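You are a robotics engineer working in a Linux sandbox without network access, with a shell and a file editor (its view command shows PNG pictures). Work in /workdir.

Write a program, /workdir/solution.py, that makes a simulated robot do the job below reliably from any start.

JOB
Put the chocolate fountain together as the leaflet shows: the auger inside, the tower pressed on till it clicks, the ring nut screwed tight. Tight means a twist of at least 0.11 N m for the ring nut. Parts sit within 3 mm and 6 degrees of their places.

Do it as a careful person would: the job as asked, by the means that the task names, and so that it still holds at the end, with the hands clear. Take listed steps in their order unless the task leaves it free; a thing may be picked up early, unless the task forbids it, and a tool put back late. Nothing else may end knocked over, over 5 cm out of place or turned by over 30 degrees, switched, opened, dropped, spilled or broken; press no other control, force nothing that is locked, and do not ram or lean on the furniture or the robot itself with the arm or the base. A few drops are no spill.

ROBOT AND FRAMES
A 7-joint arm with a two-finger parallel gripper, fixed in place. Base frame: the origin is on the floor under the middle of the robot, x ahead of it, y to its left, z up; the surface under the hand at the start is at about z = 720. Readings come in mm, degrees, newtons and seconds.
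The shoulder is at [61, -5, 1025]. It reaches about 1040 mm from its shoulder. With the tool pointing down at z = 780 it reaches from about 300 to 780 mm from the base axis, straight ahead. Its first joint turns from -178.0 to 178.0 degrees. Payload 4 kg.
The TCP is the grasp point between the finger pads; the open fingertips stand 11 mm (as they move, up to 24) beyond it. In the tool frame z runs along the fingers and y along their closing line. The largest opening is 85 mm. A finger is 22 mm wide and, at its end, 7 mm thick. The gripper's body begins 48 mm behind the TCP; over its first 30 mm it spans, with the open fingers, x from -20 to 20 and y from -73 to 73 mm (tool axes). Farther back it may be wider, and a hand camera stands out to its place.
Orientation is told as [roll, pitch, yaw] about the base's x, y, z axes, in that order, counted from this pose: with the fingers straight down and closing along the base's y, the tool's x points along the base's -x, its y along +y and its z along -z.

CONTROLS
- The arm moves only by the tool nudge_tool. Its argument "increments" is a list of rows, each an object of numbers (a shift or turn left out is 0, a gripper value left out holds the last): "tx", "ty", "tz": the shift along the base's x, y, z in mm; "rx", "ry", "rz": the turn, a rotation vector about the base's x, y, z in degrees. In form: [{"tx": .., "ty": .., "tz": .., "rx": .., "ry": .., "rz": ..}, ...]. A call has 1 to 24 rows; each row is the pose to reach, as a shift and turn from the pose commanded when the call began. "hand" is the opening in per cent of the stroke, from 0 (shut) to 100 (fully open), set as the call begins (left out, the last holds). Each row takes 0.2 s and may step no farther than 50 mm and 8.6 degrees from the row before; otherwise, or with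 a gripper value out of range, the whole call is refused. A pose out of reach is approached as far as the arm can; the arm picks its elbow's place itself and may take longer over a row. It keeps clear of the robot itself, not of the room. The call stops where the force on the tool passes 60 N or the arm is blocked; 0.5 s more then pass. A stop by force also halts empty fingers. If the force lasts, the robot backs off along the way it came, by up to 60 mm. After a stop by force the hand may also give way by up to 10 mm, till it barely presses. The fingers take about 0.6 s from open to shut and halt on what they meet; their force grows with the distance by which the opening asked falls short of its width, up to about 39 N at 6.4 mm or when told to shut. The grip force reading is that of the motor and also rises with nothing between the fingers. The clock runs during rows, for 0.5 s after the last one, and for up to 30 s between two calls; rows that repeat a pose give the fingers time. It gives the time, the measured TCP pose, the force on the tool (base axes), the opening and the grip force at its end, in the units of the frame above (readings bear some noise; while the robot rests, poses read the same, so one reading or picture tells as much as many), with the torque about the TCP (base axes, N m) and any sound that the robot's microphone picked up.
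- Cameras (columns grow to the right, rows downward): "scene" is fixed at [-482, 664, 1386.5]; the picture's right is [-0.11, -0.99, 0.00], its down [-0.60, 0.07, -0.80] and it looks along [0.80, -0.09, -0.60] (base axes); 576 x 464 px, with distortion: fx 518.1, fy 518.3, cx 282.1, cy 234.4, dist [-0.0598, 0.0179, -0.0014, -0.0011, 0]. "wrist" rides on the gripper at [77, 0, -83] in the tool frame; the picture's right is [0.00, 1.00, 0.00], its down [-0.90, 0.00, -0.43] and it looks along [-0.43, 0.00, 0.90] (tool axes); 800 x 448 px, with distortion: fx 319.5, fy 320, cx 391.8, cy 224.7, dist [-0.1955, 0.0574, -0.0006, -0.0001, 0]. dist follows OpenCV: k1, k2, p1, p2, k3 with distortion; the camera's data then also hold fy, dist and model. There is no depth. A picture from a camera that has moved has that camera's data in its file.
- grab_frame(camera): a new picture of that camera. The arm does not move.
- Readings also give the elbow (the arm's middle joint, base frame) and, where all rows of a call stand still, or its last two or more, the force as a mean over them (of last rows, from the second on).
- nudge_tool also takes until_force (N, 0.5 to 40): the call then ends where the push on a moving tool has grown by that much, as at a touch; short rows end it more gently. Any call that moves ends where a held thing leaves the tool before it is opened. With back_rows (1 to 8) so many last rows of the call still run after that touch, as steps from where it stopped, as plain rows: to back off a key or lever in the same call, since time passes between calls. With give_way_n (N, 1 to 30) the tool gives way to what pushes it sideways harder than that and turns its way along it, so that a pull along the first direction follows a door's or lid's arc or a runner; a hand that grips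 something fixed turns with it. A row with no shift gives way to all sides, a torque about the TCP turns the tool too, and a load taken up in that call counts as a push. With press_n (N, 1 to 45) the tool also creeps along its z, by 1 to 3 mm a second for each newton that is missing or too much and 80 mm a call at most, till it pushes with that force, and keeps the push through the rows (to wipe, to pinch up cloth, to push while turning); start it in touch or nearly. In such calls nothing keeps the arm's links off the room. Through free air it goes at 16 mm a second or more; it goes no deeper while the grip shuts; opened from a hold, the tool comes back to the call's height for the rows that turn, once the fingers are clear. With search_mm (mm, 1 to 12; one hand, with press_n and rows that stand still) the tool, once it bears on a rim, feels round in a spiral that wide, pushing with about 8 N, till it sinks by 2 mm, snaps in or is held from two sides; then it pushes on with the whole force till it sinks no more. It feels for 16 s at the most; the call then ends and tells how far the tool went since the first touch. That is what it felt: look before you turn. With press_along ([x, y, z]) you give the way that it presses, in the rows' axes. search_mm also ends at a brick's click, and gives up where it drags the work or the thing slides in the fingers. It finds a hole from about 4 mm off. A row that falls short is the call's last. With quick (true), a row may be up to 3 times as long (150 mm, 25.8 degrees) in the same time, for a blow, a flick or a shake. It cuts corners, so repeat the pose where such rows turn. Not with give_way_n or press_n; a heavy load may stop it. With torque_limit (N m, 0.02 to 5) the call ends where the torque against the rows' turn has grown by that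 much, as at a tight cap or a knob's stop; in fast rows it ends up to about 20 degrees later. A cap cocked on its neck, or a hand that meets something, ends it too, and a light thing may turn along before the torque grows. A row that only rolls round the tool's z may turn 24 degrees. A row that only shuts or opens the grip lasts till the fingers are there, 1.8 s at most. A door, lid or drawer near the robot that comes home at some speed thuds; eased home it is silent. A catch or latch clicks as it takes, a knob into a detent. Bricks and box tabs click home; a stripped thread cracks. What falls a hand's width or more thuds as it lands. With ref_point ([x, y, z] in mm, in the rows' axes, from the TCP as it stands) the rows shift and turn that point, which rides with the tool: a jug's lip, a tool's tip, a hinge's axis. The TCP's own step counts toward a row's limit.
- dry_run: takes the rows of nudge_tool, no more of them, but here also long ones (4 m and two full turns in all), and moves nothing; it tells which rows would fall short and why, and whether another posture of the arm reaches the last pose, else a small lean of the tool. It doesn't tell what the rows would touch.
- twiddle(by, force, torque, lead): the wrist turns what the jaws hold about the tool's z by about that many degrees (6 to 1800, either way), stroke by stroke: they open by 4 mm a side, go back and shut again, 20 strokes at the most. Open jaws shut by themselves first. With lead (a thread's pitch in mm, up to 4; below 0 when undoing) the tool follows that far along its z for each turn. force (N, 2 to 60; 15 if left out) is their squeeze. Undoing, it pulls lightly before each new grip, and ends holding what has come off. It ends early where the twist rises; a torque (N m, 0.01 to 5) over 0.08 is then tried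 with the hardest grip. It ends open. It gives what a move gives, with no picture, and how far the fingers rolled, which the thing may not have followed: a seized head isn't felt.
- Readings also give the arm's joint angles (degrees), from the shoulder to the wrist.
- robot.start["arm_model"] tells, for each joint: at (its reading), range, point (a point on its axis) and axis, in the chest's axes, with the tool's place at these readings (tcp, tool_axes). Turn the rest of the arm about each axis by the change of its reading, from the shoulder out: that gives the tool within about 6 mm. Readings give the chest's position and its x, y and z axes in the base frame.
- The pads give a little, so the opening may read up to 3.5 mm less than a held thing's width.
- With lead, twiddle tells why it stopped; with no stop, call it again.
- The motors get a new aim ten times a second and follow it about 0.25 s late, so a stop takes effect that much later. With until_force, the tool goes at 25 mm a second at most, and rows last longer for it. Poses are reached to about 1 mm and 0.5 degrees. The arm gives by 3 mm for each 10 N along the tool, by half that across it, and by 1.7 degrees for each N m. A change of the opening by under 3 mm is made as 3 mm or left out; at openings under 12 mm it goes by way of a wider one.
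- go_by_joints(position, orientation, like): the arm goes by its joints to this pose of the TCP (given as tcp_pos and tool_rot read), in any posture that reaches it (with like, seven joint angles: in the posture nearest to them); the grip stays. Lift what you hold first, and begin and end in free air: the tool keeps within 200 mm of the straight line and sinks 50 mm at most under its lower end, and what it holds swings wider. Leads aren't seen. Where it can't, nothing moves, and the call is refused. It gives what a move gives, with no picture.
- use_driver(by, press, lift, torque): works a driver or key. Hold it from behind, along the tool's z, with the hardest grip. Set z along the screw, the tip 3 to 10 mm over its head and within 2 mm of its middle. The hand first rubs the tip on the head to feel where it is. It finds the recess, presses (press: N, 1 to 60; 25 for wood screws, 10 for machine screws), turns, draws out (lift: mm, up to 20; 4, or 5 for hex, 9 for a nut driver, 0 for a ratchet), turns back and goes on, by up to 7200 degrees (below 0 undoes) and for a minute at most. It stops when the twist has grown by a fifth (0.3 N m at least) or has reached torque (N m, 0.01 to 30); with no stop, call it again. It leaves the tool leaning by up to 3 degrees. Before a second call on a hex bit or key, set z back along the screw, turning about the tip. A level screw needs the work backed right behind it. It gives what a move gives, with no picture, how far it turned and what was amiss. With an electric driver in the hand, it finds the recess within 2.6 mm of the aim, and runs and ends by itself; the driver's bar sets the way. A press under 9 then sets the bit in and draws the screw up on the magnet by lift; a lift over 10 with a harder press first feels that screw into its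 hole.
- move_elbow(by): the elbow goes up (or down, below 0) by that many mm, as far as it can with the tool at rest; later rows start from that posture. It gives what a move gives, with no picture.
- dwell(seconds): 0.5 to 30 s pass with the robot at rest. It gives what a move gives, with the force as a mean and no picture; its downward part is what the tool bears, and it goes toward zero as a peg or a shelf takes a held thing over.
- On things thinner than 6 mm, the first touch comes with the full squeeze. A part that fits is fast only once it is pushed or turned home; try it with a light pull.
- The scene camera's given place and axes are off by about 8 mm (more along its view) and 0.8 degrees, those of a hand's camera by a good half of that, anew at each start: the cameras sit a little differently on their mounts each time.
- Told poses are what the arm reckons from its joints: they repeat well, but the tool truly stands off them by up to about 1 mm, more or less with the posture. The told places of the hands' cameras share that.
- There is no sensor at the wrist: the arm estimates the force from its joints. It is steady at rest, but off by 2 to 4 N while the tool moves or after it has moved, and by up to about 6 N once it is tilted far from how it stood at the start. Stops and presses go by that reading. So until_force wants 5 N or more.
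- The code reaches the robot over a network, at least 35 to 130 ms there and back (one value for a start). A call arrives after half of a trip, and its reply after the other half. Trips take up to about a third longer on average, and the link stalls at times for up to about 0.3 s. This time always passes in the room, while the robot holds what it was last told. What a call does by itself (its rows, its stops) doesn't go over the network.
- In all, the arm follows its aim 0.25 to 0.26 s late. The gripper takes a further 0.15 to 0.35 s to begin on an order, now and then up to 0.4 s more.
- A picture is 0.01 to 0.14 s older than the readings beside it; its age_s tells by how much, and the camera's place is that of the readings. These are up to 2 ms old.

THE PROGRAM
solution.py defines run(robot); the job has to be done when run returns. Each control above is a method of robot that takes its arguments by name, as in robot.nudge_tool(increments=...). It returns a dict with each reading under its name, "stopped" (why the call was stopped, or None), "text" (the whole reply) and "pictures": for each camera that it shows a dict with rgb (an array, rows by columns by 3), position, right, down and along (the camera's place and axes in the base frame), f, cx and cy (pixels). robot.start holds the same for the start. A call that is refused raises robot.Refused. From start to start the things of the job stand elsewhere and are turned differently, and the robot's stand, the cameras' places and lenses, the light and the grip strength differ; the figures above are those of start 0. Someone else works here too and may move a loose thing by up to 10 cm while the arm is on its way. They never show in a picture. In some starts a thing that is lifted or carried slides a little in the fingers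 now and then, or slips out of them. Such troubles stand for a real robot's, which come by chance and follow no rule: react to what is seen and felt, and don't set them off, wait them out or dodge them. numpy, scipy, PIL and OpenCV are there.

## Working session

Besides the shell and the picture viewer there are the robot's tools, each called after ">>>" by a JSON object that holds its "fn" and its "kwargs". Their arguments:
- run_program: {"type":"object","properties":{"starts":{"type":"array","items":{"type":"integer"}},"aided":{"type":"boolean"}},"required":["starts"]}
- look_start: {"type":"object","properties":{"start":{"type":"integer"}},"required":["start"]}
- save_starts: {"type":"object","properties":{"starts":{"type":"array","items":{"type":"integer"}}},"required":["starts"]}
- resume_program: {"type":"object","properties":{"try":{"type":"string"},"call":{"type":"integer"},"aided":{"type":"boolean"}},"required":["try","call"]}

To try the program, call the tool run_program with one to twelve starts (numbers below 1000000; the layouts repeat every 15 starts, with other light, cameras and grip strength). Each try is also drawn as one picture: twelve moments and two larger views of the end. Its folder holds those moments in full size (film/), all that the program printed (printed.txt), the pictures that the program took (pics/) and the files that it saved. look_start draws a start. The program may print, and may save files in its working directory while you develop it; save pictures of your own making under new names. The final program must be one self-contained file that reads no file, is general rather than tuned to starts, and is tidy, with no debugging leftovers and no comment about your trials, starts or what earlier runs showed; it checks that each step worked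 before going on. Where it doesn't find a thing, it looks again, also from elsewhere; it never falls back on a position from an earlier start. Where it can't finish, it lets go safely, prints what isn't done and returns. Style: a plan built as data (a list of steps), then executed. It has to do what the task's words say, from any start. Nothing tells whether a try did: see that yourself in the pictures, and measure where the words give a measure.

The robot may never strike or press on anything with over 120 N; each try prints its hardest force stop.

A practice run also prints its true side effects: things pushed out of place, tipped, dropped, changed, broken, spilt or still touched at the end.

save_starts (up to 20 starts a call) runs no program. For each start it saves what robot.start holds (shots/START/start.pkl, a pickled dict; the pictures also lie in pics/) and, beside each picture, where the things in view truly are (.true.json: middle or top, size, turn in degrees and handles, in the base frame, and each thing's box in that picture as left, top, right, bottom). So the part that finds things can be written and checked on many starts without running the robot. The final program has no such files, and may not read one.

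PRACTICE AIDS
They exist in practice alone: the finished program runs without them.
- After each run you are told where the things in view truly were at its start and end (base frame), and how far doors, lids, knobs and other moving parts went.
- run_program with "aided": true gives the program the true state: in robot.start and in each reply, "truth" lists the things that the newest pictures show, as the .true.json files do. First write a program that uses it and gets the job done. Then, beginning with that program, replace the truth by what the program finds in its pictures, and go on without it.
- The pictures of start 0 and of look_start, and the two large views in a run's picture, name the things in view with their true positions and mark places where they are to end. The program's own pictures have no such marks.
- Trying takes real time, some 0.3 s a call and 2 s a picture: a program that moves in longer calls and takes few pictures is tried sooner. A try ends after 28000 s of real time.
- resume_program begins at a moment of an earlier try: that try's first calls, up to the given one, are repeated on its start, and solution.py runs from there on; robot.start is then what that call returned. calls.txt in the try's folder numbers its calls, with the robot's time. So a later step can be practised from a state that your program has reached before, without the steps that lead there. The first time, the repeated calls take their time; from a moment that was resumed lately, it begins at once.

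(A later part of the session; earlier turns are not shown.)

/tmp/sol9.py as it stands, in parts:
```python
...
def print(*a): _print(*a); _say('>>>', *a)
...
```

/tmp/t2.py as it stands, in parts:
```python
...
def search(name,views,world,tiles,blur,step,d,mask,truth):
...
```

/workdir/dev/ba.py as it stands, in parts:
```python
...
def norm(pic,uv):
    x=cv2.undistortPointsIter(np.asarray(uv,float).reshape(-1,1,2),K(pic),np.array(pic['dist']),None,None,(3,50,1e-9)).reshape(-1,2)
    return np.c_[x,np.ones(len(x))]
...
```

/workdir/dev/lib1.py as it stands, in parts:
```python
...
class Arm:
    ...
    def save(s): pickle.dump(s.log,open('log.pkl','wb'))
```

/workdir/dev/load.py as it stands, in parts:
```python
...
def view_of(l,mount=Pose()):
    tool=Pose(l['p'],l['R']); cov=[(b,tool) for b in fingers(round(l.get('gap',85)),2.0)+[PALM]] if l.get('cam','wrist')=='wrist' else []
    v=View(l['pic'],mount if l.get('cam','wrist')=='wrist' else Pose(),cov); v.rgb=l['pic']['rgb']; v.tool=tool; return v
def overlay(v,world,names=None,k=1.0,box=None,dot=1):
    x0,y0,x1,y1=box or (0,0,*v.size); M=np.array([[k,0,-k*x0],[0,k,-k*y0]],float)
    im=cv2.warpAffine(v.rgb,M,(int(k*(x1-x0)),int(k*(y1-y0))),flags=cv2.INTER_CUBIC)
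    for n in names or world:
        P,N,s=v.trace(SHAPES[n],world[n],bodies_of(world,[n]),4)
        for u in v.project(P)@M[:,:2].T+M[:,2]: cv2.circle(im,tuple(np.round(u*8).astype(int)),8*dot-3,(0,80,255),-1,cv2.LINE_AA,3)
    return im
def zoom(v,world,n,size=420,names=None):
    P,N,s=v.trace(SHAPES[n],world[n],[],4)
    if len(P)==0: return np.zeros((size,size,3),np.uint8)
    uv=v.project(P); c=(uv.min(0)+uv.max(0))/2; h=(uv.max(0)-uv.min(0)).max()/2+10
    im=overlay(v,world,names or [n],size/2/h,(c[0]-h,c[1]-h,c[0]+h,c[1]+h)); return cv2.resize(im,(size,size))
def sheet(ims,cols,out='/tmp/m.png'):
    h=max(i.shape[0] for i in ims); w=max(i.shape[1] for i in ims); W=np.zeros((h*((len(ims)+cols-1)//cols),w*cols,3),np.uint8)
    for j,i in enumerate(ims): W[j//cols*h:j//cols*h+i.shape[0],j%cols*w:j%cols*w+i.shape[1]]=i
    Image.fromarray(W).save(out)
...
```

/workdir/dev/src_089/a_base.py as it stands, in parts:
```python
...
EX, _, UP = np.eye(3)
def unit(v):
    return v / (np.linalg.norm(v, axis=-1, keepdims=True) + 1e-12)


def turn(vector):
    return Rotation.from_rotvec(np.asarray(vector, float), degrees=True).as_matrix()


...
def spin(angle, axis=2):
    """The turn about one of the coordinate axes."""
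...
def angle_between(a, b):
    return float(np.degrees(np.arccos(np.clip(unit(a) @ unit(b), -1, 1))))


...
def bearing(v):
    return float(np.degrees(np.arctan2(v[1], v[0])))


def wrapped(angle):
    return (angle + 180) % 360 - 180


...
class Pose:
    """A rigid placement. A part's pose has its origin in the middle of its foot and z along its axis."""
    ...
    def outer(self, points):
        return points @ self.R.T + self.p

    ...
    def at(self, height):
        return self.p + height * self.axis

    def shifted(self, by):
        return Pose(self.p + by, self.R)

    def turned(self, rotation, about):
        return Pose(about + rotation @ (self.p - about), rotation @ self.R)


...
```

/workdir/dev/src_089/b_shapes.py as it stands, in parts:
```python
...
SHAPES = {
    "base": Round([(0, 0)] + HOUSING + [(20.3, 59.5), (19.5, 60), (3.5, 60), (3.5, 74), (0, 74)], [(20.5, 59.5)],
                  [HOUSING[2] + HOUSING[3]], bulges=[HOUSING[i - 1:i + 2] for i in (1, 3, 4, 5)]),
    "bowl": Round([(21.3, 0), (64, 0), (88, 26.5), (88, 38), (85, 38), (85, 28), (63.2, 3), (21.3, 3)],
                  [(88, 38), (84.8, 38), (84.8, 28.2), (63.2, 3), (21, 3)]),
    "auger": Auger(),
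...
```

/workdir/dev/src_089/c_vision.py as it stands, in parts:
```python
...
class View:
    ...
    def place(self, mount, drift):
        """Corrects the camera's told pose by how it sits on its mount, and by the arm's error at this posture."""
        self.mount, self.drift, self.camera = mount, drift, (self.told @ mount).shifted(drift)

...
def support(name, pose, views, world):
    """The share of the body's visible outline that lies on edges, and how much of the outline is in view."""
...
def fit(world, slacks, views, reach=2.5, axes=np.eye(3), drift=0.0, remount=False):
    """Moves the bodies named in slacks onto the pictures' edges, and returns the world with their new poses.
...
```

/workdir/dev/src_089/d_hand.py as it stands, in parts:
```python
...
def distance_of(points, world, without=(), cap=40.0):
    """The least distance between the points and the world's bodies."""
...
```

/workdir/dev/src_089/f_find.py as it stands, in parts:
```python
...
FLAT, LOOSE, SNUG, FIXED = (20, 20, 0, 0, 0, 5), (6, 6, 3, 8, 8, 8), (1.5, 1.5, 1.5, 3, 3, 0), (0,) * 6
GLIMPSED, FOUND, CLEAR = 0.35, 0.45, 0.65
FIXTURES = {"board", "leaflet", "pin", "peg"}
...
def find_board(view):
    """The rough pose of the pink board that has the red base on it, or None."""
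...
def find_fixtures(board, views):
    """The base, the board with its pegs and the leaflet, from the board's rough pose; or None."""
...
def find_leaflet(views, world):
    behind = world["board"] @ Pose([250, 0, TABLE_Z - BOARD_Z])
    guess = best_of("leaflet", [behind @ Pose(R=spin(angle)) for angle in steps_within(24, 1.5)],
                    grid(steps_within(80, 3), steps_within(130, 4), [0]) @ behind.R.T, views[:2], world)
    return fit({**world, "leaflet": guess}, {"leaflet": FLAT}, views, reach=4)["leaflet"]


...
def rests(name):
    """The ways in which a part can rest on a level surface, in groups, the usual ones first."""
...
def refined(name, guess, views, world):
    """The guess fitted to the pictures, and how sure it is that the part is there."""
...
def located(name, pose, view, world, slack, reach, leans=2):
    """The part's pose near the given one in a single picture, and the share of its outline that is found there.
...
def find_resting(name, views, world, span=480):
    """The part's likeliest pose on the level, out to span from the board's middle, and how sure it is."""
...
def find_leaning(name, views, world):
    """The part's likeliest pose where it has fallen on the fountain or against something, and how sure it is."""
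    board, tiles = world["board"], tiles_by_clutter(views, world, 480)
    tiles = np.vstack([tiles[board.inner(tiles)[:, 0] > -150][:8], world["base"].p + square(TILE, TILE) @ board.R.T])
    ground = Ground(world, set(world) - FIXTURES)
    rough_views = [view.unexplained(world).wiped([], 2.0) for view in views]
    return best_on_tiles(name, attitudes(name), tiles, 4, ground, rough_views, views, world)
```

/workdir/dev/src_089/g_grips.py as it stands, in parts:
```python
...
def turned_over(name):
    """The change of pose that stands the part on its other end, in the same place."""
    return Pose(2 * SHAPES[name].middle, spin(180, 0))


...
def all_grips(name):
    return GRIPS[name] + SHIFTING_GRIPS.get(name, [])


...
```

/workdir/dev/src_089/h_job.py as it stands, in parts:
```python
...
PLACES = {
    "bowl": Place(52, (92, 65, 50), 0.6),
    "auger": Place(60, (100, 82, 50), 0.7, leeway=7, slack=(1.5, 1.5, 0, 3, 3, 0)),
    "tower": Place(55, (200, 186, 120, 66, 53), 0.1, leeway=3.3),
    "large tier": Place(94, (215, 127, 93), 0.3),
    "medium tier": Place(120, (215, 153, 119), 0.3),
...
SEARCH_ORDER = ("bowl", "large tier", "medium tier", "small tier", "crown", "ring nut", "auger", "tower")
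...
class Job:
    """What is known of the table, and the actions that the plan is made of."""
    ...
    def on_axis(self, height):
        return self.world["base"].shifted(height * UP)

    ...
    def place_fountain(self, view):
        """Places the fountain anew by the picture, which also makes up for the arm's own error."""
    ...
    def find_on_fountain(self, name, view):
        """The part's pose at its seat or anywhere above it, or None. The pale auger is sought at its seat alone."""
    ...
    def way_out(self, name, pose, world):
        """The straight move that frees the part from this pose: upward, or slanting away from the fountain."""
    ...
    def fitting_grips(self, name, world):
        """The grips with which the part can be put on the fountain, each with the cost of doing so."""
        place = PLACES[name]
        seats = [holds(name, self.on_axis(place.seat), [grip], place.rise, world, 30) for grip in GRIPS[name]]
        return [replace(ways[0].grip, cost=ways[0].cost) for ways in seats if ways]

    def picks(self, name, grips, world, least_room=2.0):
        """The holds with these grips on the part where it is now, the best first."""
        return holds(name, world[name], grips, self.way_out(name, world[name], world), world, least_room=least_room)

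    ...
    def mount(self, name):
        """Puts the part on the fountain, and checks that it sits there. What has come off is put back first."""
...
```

View /workdir/runs/094_start5023/film.png

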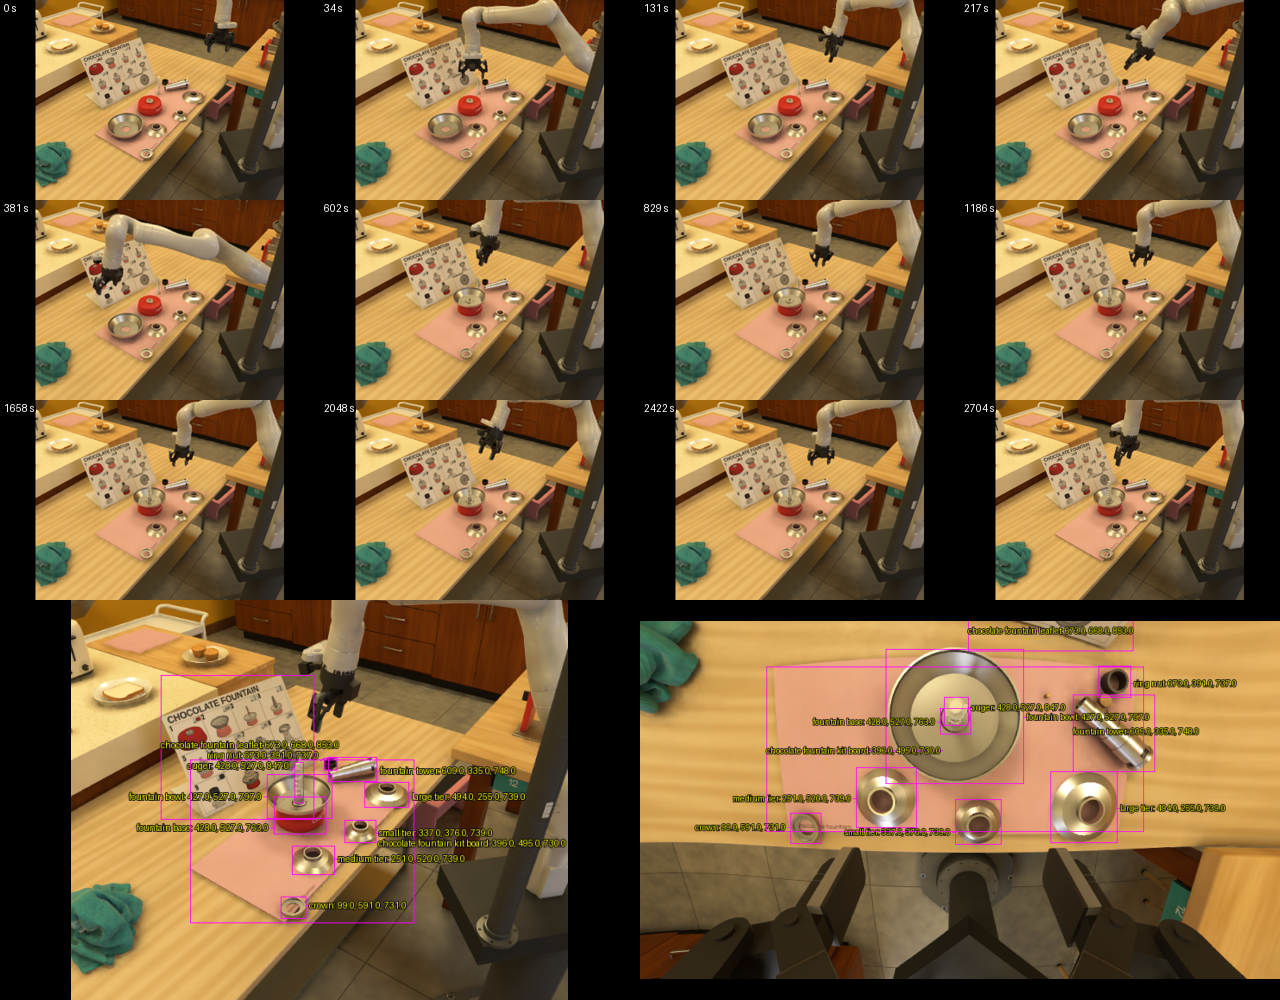

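View /workdir/runs/094_start5037/film.png

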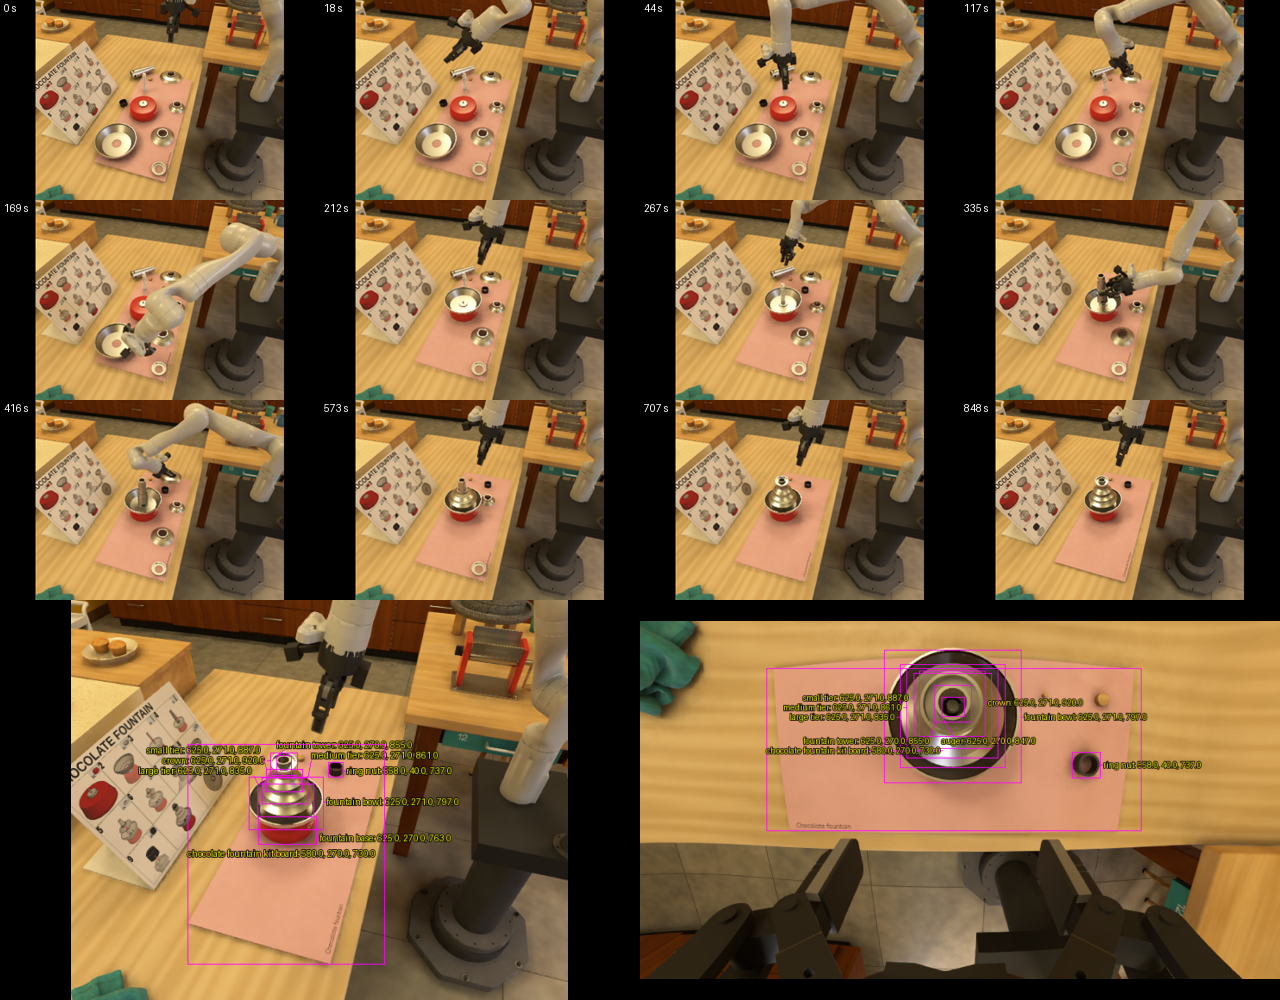

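```bash
cd /workdir; sed -n 1,60p dev/src/c_vision.py | grep -n "class View" -A32; cat > dev/replay.py <<'E'
exec(open('/workdir/dev/load.py').read())
def views_of(run,sel,gap=85):
    fs=sorted(glob.glob(f'/workdir/runs/{run}/pics/*.png'),key=lambda f:int(os.path.basename(f).split('_')[0]))
    fs=[f for f in fs if not os.path.basename(f).startswith('000')]
    out=[]
    for f in fs[sel] if isinstance(sel,slice) else [f for f in fs if int(os.path.basename(f).split('_')[0]) in sel]:
        d=json.load(open(f[:-4]+'.json')); d['rgb']=np.array(Image.open(f).convert('RGB'))
        C=np.c_[d['right'],d['down'],d['along']]; T=np.c_[[0,1,0],unit(np.array([-0.90,0,-0.43])),unit(np.array([-0.43,0,0.90]))]
        R=Rotation.from_matrix(C@T.T).as_matrix(); p=np.array(d['position'])-R@[77,0,-83]
        out.append(view_of(dict(pic=d,p=p,R=R,gap=gap,cam='scene' if 'scene' in f else 'wrist')))
    return out
def surveyed(run):
    V=views_of(run,slice(0,8)); board=find_board(V[0]); views=V[1:]
    world=find_fixtures(board,views); world['leaflet']=find_leaflet(views,world)
    for name in SEARCH_ORDER:
        pose,share=find_resting(name,views,world); print(name,pose and pose.outer(SHAPES[name].middle),pose and round(pose.tilt),round(share,2))
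        if share>FOUND: world[name]=pose
    slacks={"base": FLAT, "board": FLAT, **{name: LOOSE for name in PLACES if name in world}}
    world=fit(world,slacks,views,reach=1.5,drift=0.3,remount=True)
    return world,views
E
cat > /tmp/a.py <<'E'
exec(open('/workdir/dev/replay.py').read())
t=time.time(); world,views=surveyed('094_start5023'); print(time.time()-t, FOUND, FIXTURES)
pickle.dump(({n:(p.p,p.R) for n,p in world.items()},(views[0].mount.p,views[0].mount.R)),open('/tmp/w5023.pkl','wb'))
for n in world: print(n,world[n].p)
best=[]
for pose in rests('tower')[0][::2]:
    g=pose.shifted(np.array([607,334.5,726.])); 
    if abs(wrapped(bearing(g.axis)-175))<15 or abs(wrapped(bearing(g.axis)+5))<15:
        p,s=refined('tower',g,views,world); print(round(bearing(g.axis)),p.outer(SHAPES['tower'].middle),p.axis,round(s,2),distance_of(p.outer(SHAPES['tower'].skin),world,FIXTURES)); best.append((s,p))
s,p=max(best,key=lambda b:b[0]); w={**world,'tower':p}
sheet([overlay(views[0],w),overlay(views[3],w)],1)
E
python3 /tmp/a.py
```

```text
18:class View:
19-    """A picture, its camera, and the colours and edges in it. Covers are the parts of the hand in view."""
20-
21-    def __init__(self, picture, mount=Pose(), covers=()):
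22-        axes = np.array([picture["right"], picture["down"], picture["along"]]).T
23-        self.told = Pose(picture["position"], Rotation.from_matrix(axes).as_matrix())
24-        self.covers = list(covers)
25-        self.place(mount, np.zeros(3))
26-        self.focal = float(picture["f"]), float(picture["fy"])
27-        self.centre = float(picture["cx"]), float(picture["cy"])
28-        self.distortion = [float(value) for value in picture["dist"]]
29-        self.size = np.array(picture["rgb"].shape[1::-1])
30-        red, green, blue = np.moveaxis(np.log(picture["rgb"].astype(np.float32) + 20), 2, 0)
31-        light = 0.35 * red + 0.5 * green + 0.15 * blue
32-        self.pinkness = cv2.GaussianBlur(red + blue - 2 * green, None, 1.0)
33-        self.green = cv2.GaussianBlur(green - red, None, 2.0) > 0.25
34-        self.edges = self._edges(np.dstack([light, 2.5 * (red - green), 0.8 * (green - blue)]))
35-        strength = np.linalg.norm(self.edges, axis=2, keepdims=True)
36-        self.faint = float(max(3.5 * np.percentile(strength, 35), 0.025))
37-        self.outline = cv2.resize(self.edges * strength / (strength ** 2 + self.faint ** 2), tuple(self.size),
38-                                  interpolation=cv2.INTER_AREA)
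39-
40-    def place(self, mount, drift):
41-        """Corrects the camera's told pose by how it sits on its mount, and by the arm's error at this posture."""
42-        self.mount, self.drift, self.camera = mount, drift, (self.told @ mount).shifted(drift)
43-
44-    @staticmethod
45-    def _edges(channels):
46-        """At twice the resolution: each edge's doubled normal, as long as the edge is strong."""
47-        large = cv2.GaussianBlur(cv2.resize(channels, None, fx=2, fy=2, interpolation=cv2.INTER_CUBIC), None, 1.0)
48-        large[..., 1:] = cv2.GaussianBlur(large[..., 1:], None, 1.2)
49-        slopes = np.stack([cv2.Scharr(large, -1, *order, scale=1 / 16) for order in ((1, 0), (0, 1))], -1)
50-        tensor = doubled(slopes).sum(2)
bowl [281.46 672.73 745.84] 0 0.65
large tier [493.16 256.06 739.43] 0 0.61
medium tier [249.67 520.68 739.8 ] 0 0.61
small tier [335.45 376.91 739.96] 0 0.62
crown [ 98.19 592.11 732.29] 1 0.54
ring nut [671.38 391.64 737.33] 1 0.56
auger [564.54 453.54 787.48] 0 0.59
tower [604.96 335.01 748.47] 94 0.43
47.58950614929199 0.45 {'peg', 'pin', 'leaflet', 'board'}
base [426.59 527.76 726.  ]
board [394.53 496.03 726.  ]
pin [564.3  453.73 726.  ]
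peg [635.03 375.96 726.  ]
leaflet [595.78 614.76 720.  ]
bowl [281.5  672.78 727.1 ]
large tier [493.08 256.05 726.06]
medium tier [249.66 520.75 726.52]
small tier [335.27 376.91 726.29]
crown [ 98.29 591.87 727.93]
ring nut [671.56 391.57 725.89]
auger [564.78 453.46 726.28]
0 [612.98 341.73 752.53] [ 0.98  0.05 -0.18] 0.05 11.0
170 [606.25 326.56 749.41] [-0.97  0.21 -0.09] 0.05 18.575197219848633
180 [608.79 342.01 748.  ] [-1.   -0.05 -0.03] 0.03 2.0
-10 [602.35 328.09 750.61] [ 0.98 -0.22 -0.  ] 0.04 12.492247581481934
```

View /tmp/m.png

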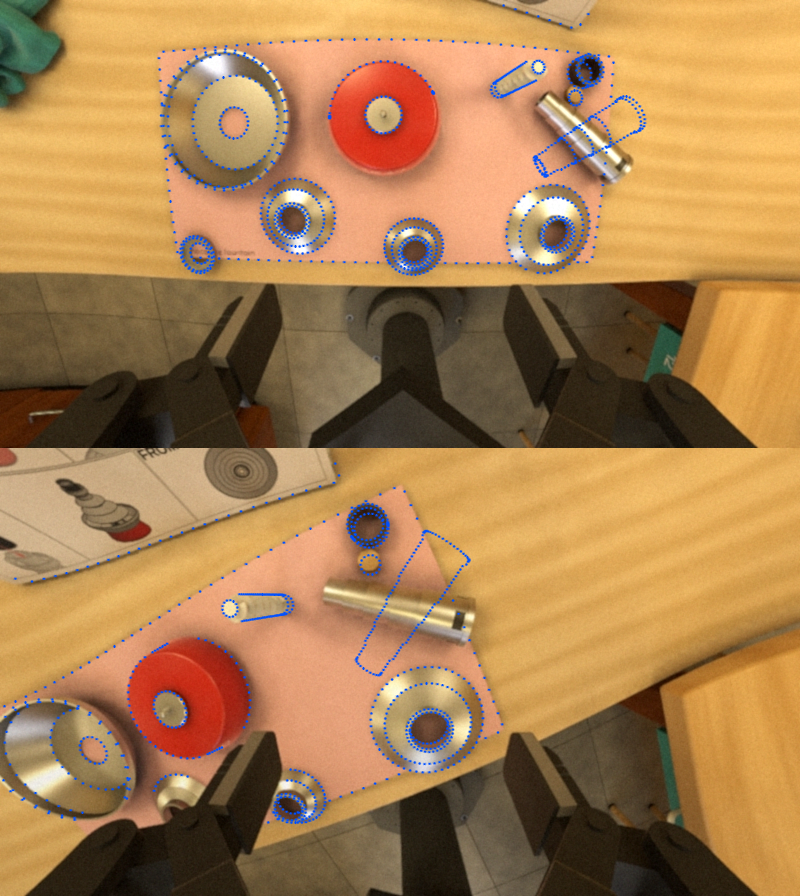

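```bash
cd /workdir; grep -n "FOUND\|GLIMPSED" dev/src/*.py | cut -c1-150; cat > /tmp/b.py <<'E'
exec(open('/workdir/dev/replay.py').read())
W,M=pickle.load(open('/tmp/w5023.pkl','rb')); world={n:Pose(*p) for n,p in W.items()}; M=Pose(*M)
V=views_of('094_start5023',slice(8,16))
for v in V: v.place(M,np.zeros(3))
pose,share=find_resting('tower',V[:3],world); print(pose.outer(SHAPES['tower'].middle),pose.axis,share, support('tower',pose,V[:3],world))
p2,s2=refined('tower',pose,V[3:5],world); print('closer',p2.outer(SHAPES['tower'].middle),s2)
for v in V: 
    p,s=located('tower',p2,v,world,(3,3,0,2,2,3),9); print(round(np.linalg.norm(v.camera.p-p.p)),'%.2f'%s,np.round(support('tower',p2,[v],world),2), 'faint %.3f'%v.faint)
w={**world,'tower':p2}
sheet([zoom(v,w,'tower',400) for v in V[:6]],3)
# false finds: the tower's true place is taken by a ghost
ghost={**world,'peg2':None}; del ghost['peg2']
SHAPES['ghost']=SHAPES['tower']; ghost['ghost']=p2; FIXTURES.add('ghost')
print('false',[(lambda r:(r[0] and r[0].p.round(),round(r[1],2)))(find_resting('tower',vs,ghost)) for vs in (V[:3],)])
E
time python3 /tmp/b.py
```

```text
dev/src/f_find.py:8:GLIMPSED, FOUND, CLEAR = 0.35, 0.45, 0.65
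dev/src/f_find.py:62:    if support("base", world["base"], views, world)[0] < FOUND:
dev/src/f_find.py:223:        if finds[-1][1] > FOUND:
dev/src/h_job.py:149:            if share > FOUND:
dev/src/h_job.py:175:                if 0.3 < share < FOUND + 0.05:
dev/src/h_job.py:180:                if share > FOUND:
dev/src/h_job.py:200:        if share > FOUND and pose.tilt > 3:
dev/src/h_job.py:213:        if share < FOUND:
dev/src/h_job.py:224:        if self.follow_fountain(view, np.zeros(3), GLIMPSED) or self.fountain_in_view(view, self.world) < 0.25:
dev/src/h_job.py:227:        if not self.follow_fountain(view, shift, GLIMPSED):
dev/src/h_job.py:237:            if self.fountain_in_view(view, there) > 0.4 and self.follow_fountain(view, shift, FOUND):
dev/src/h_job.py:272:        if share < GLIMPSED and name != "auger":
dev/src/h_job.py:278:            share -= FOUND - GLIMPSED
dev/src/h_job.py:279:        if share >= GLIMPSED:
dev/src/h_job.py:289:        if share < FOUND:
dev/src/h_job.py:500:        if share > FOUND:
dev/src/h_job.py:696:        if share < GLIMPSED:
[605.15 335.43 748.44] [-0.14  0.99 -0.07] 0.4297972330692519 (np.float64(0.42979589890109), np.float64(2.994413407821229))
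closer [605.25 335.03 749.12] 0.36598756425141354
513 0.53 [0.4 1. ] faint 0.059
639 0.49 [0.31 1.  ] faint 0.059
337 0.36 [0.35 1.  ] faint 0.055
295 0.41 [0.39 1.  ] faint 0.057
291 0.35 [0.34 1.  ] faint 0.058
683 0.45 [0.3 0.4] faint 0.057
375 0.35 [0.28 1.  ] faint 0.057
484 0.54 [0.36 0.92] faint 0.066
false [(array([268., 950., 755.]), np.float64(0.11))]
real	0m47.373s
user	0m48.216s
sys	0m0.773s
```

View /tmp/m.png

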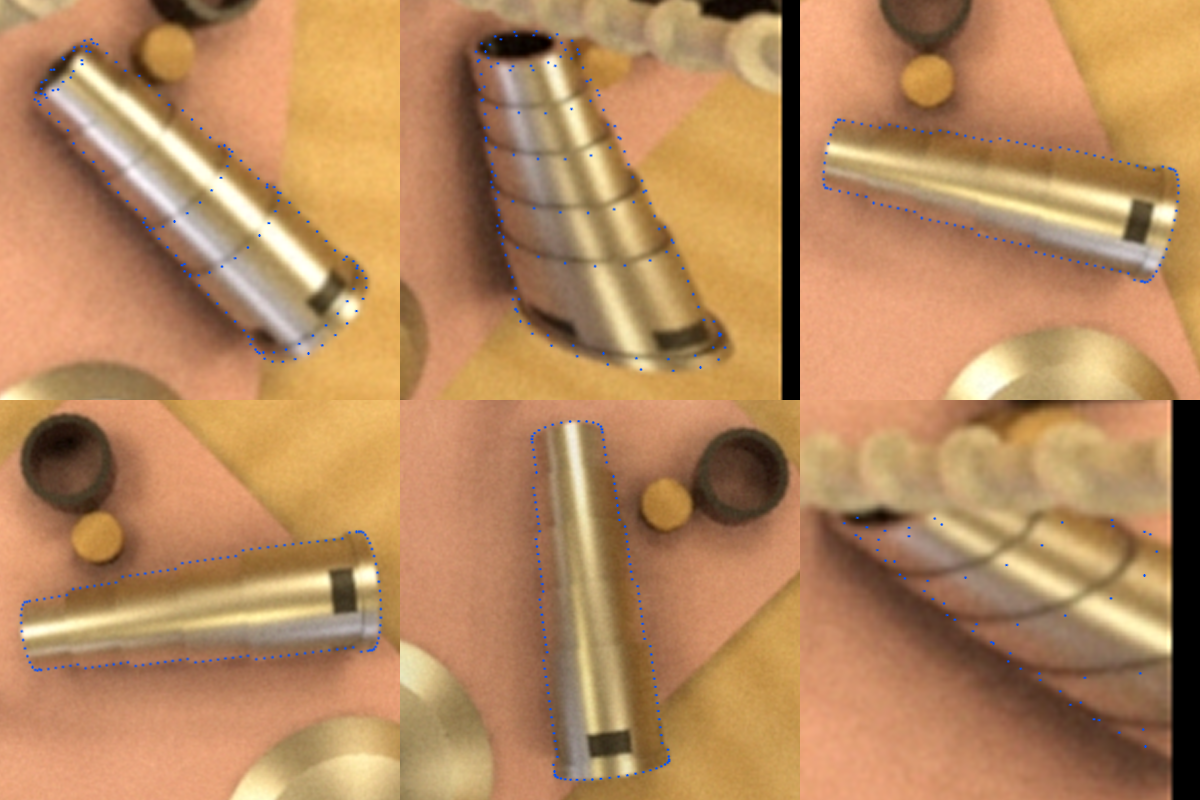

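```bash
cd /workdir; python3 - <<'E'
import glob,re,collections,numpy as np
D=collections.defaultdict(list)
for f in glob.glob('runs/0[4-9]*/log.txt'):
    n=None
    for l in open(f):
        m=re.search(r'TAKE (.*?) cost',l)
        if m: n=m.group(1)
        m=re.search(r'close look (\d\.\d+)',l)
        if m and n: D[n].append(float(m.group(1)))
for n,a in D.items(): print(n,len(a),np.sort(a)[:6],np.median(a))
E
python3 - <<'E'
import glob,os,cv2,numpy as np
from PIL import Image
fs=[f'/workdir/runs/094_start5037/pics/{n}_wrist.png' for n in (430,437,445,454,466,470,473,476,479)]
allf=sorted(glob.glob('/workdir/runs/094_start5037/pics/*wrist.png'),key=lambda f:int(os.path.basename(f).split('_')[0]))
print([int(os.path.basename(f).split('_')[0]) for f in allf[-40:]])
fs=allf[-28:-10]
W=np.zeros((3*260,6*260,3),np.uint8)
for k,f in enumerate(fs):
    im=np.array(Image.open(f).convert('RGB'))[:400,200:600]; im=cv2.resize(im,(260,260),interpolation=cv2.INTER_AREA); cv2.putText(im,os.path.basename(f)[:3],(5,20),0,0.7,(0,0,255),2)
    W[k//6*260:k//6*260+260,k%6*260:k%6*260+260]=im
Image.fromarray(W).save('/tmp/m.png')
E
```

```text
bowl 116 [0.64 0.67 0.67 0.68 0.69 0.7 ] 0.8
auger 136 [0.45 0.46 0.49 0.49 0.54 0.58] 0.775
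tower 157 [0.54 0.55 0.55 0.55 0.56 0.58] 0.72
large tier 116 [0.6  0.6  0.61 0.61 0.61 0.61] 0.83
medium tier 114 [0.52 0.54 0.54 0.55 0.56 0.57] 0.82
small tier 93 [0.56 0.57 0.62 0.65 0.65 0.66] 0.81
crown 101 [0.45 0.61 0.62 0.73 0.75 0.75] 0.87
ring nut 131 [0.48 0.53 0.54 0.56 0.61 0.61] 0.82
[306, 310, 317, 323, 334, 341, 345, 351, 359, 366, 370, 373, 376, 381, 391, 396, 402, 413, 416, 420, 430, 437, 445, 454, 466, 470, 473, 476, 479, 483, 488, 492, 496, 499, 505, 510, 514, 518, 522, 526]
```

View /tmp/m.png

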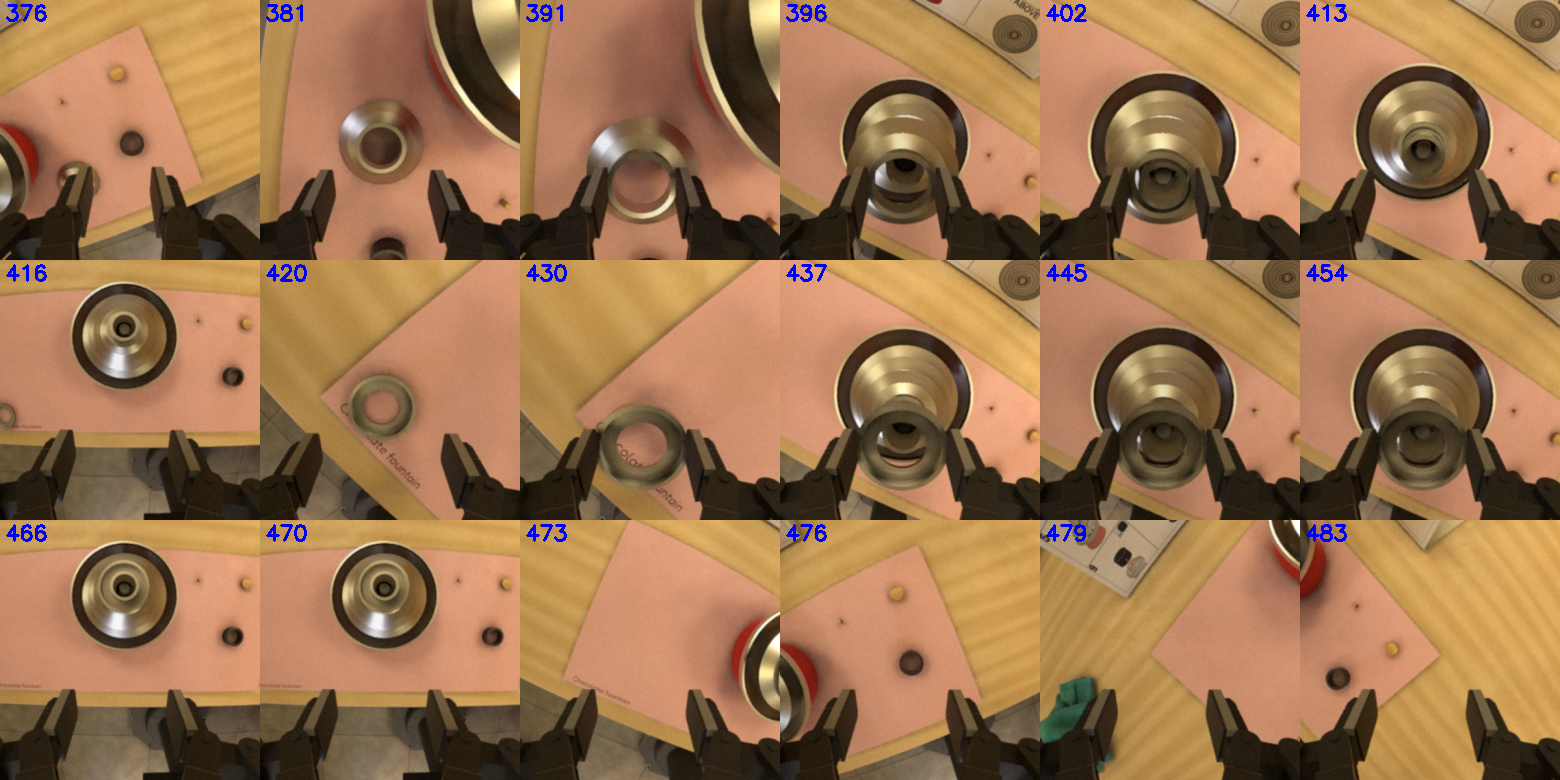

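```bash
cd /workdir; cat > /tmp/c.py <<'E'
exec(open('/workdir/dev/replay.py').read())
SEARCH_ORDER=("bowl","large tier","medium tier","small tier")
world,views=surveyed('094_start5037'); M=views[0].mount
j=Job.__new__(Job); j.world=world; j.held=None; j.mounted=list(PLACES)[:6]; j.failed_tools=[]
for n in j.mounted: world[n]=j.on_axis(PLACES[n].seat)
ids=(466,470,473,476,479,483,488,492,496,499,505,510)
V=views_of('094_start5037',ids,gap=69)
for v in V: v.place(M,np.zeros(3))
ims=[]
for k,v in zip(ids,V):
    if np.linalg.norm(v.camera.p-j.on_axis(190).p)>330 or k in (473,476,479,483): continue
    j.place_fountain(v); p=j.find_on_fountain('crown',v)
    print(k,round(np.linalg.norm(v.camera.p-j.on_axis(190).p)),p and (p.p-j.world['base'].p,round(p.tilt,1),round(support('crown',p,[v],j.world)[0],2)))
    w={**j.world,'crown':p or j.on_axis(188)}; ims.append(zoom(v,w,'crown',300))
    if p: 
        print('   picks',len(j.picks('crown',j.fitting_grips('crown',w),w)),j.way_out('crown',p,w))
sheet(ims,4)
pickle.dump(({n:(p.p,p.R) for n,p in j.world.items()},(M.p,M.R)),open('/tmp/w5037.pkl','wb'))
E
time python3 /tmp/c.py
```

```text
bowl [675.89 486.06 746.47] 0 0.68
large tier [561.96 -45.01 739.39] 0 0.64
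medium tier [495.86 391.14 740.01] 0 0.63
small tier [471.99 196.2  740.11] 1 0.63
466 244 (array([  0.27,   0.71, 183.4 ]), 1.8, np.float64(0.56))
   picks 396 [-0.27 -0.71 34.6 ]
470 244 (array([  0.25,   0.76, 183.29]), 1.6, np.float64(0.56))
   picks 392 [-0.25 -0.76 34.71]
488 233 None
492 235 (array([  1.17,   5.59, 182.77]), 14.0, np.float64(0.47))
   picks 428 [-1.17 -5.59 35.23]
496 234 (array([  2.  ,  -1.71, 183.13]), 16.4, np.float64(0.49))
   picks 426 [-2.    1.71 34.87]
499 275 (array([  0.6 ,   0.95, 181.28]), 1.3, np.float64(0.49))
   picks 376 [-0.6  -0.95 36.72]
510 243 (array([  0.38,   0.61, 183.02]), 1.5, np.float64(0.56))
   picks 392 [-0.38 -0.61 34.98]
real	0m32.094s
user	0m34.978s
sys	0m0.532s
```

View /tmp/m.png

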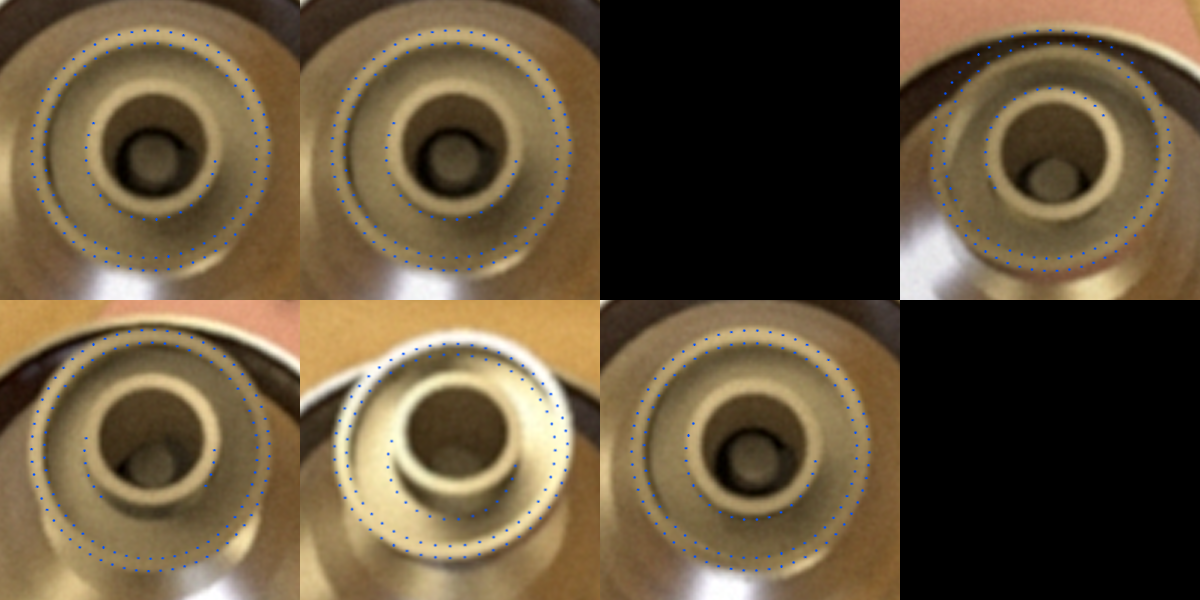

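```bash
cd /workdir; cat > /tmp/d.py <<'E'
exec(open('/workdir/dev/replay.py').read())
W,M=pickle.load(open('/tmp/w5037.pkl','rb')); world={n:Pose(*p) for n,p in W.items()}; M=Pose(*M)
j=Job.__new__(Job); j.world=world; j.held=None; j.mounted=list(PLACES)[:6]; j.failed_tools=[]
ids=(470,473,476,479,483,488,492,496,499)
V=views_of('094_start5037',ids,gap=69)
for v in V: v.place(M,np.zeros(3))
world['ring nut']=find_resting('ring nut',V[:3],world)[0]
t=time.time(); p,s=find_leaning('crown',V,world); print(p.p-world['base'].p,p.tilt,s,time.time()-t)
near=[V[0]]+V[6:]
for tilt in (0,180):
  best=[]
  for h in (184,188,192):
    for lean in [np.zeros(3)]+[15*spin(a)[:,0] for a in range(0,360,60)]:
        g=j.on_axis(h); g=(g@turned_over('crown') if tilt else g).turned(turn(lean),g.at(2))
        q=fit({**world,'crown':g},{'crown':LOOSE},near)['crown']; best.append((support('crown',q,near,world)[0],q))
  s,q=max(best,key=lambda b:b[0]); print(tilt,round(s,2),q.outer(SHAPES['crown'].middle)-world['base'].p,q.tilt)
for q in (p,):
    w={**world,'crown':q}; j.world=w
    print('fitting',len(j.picks('crown',j.fitting_grips('crown',w),w)),'all',len(j.picks('crown',all_grips('crown'),w)),j.way_out('crown',q,w))
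v=views_of('094_start5037',(505,),gap=73)[0]; v.place(M,np.zeros(3)); print(v.tool.p-world['base'].p,angle_between(v.tool.axis,-UP))
q,s=located('crown',p,v,world,(3,3,1.5,2,2,3),9); print(q.p-world['base'].p,q.tilt,s); j.world=w={**world,'crown':q}
print('fitting',len(j.picks('crown',j.fitting_grips('crown',w),w)),'all',len(j.picks('crown',all_grips('crown'),w)),j.way_out('crown',q,w))
sheet([zoom(x,{**world,'crown':p},'crown',300) for x in near+[v]]+[zoom(v,w,'crown',300)],3)
E
time python3 /tmp/d.py
```

```text
[ -1.8    0.99 193.91] 146.35915283964425 0.5371527170321275 10.02655553817749
0 0.57 [  0.13   0.3  190.6 ] 8.083368906566998
180 0.61 [  0.56   0.35 190.91] 151.92748923579614
fitting 0 all 78 [ 0.  0. 40.]
[ 41.93 423.73  42.03] 70.61809560454574
[ -1.8    0.99 193.91] 146.35915283964425 0.0
fitting 0 all 78 [ 0.  0. 40.]
real	0m20.276s
user	0m20.355s
sys	0m0.340s
```

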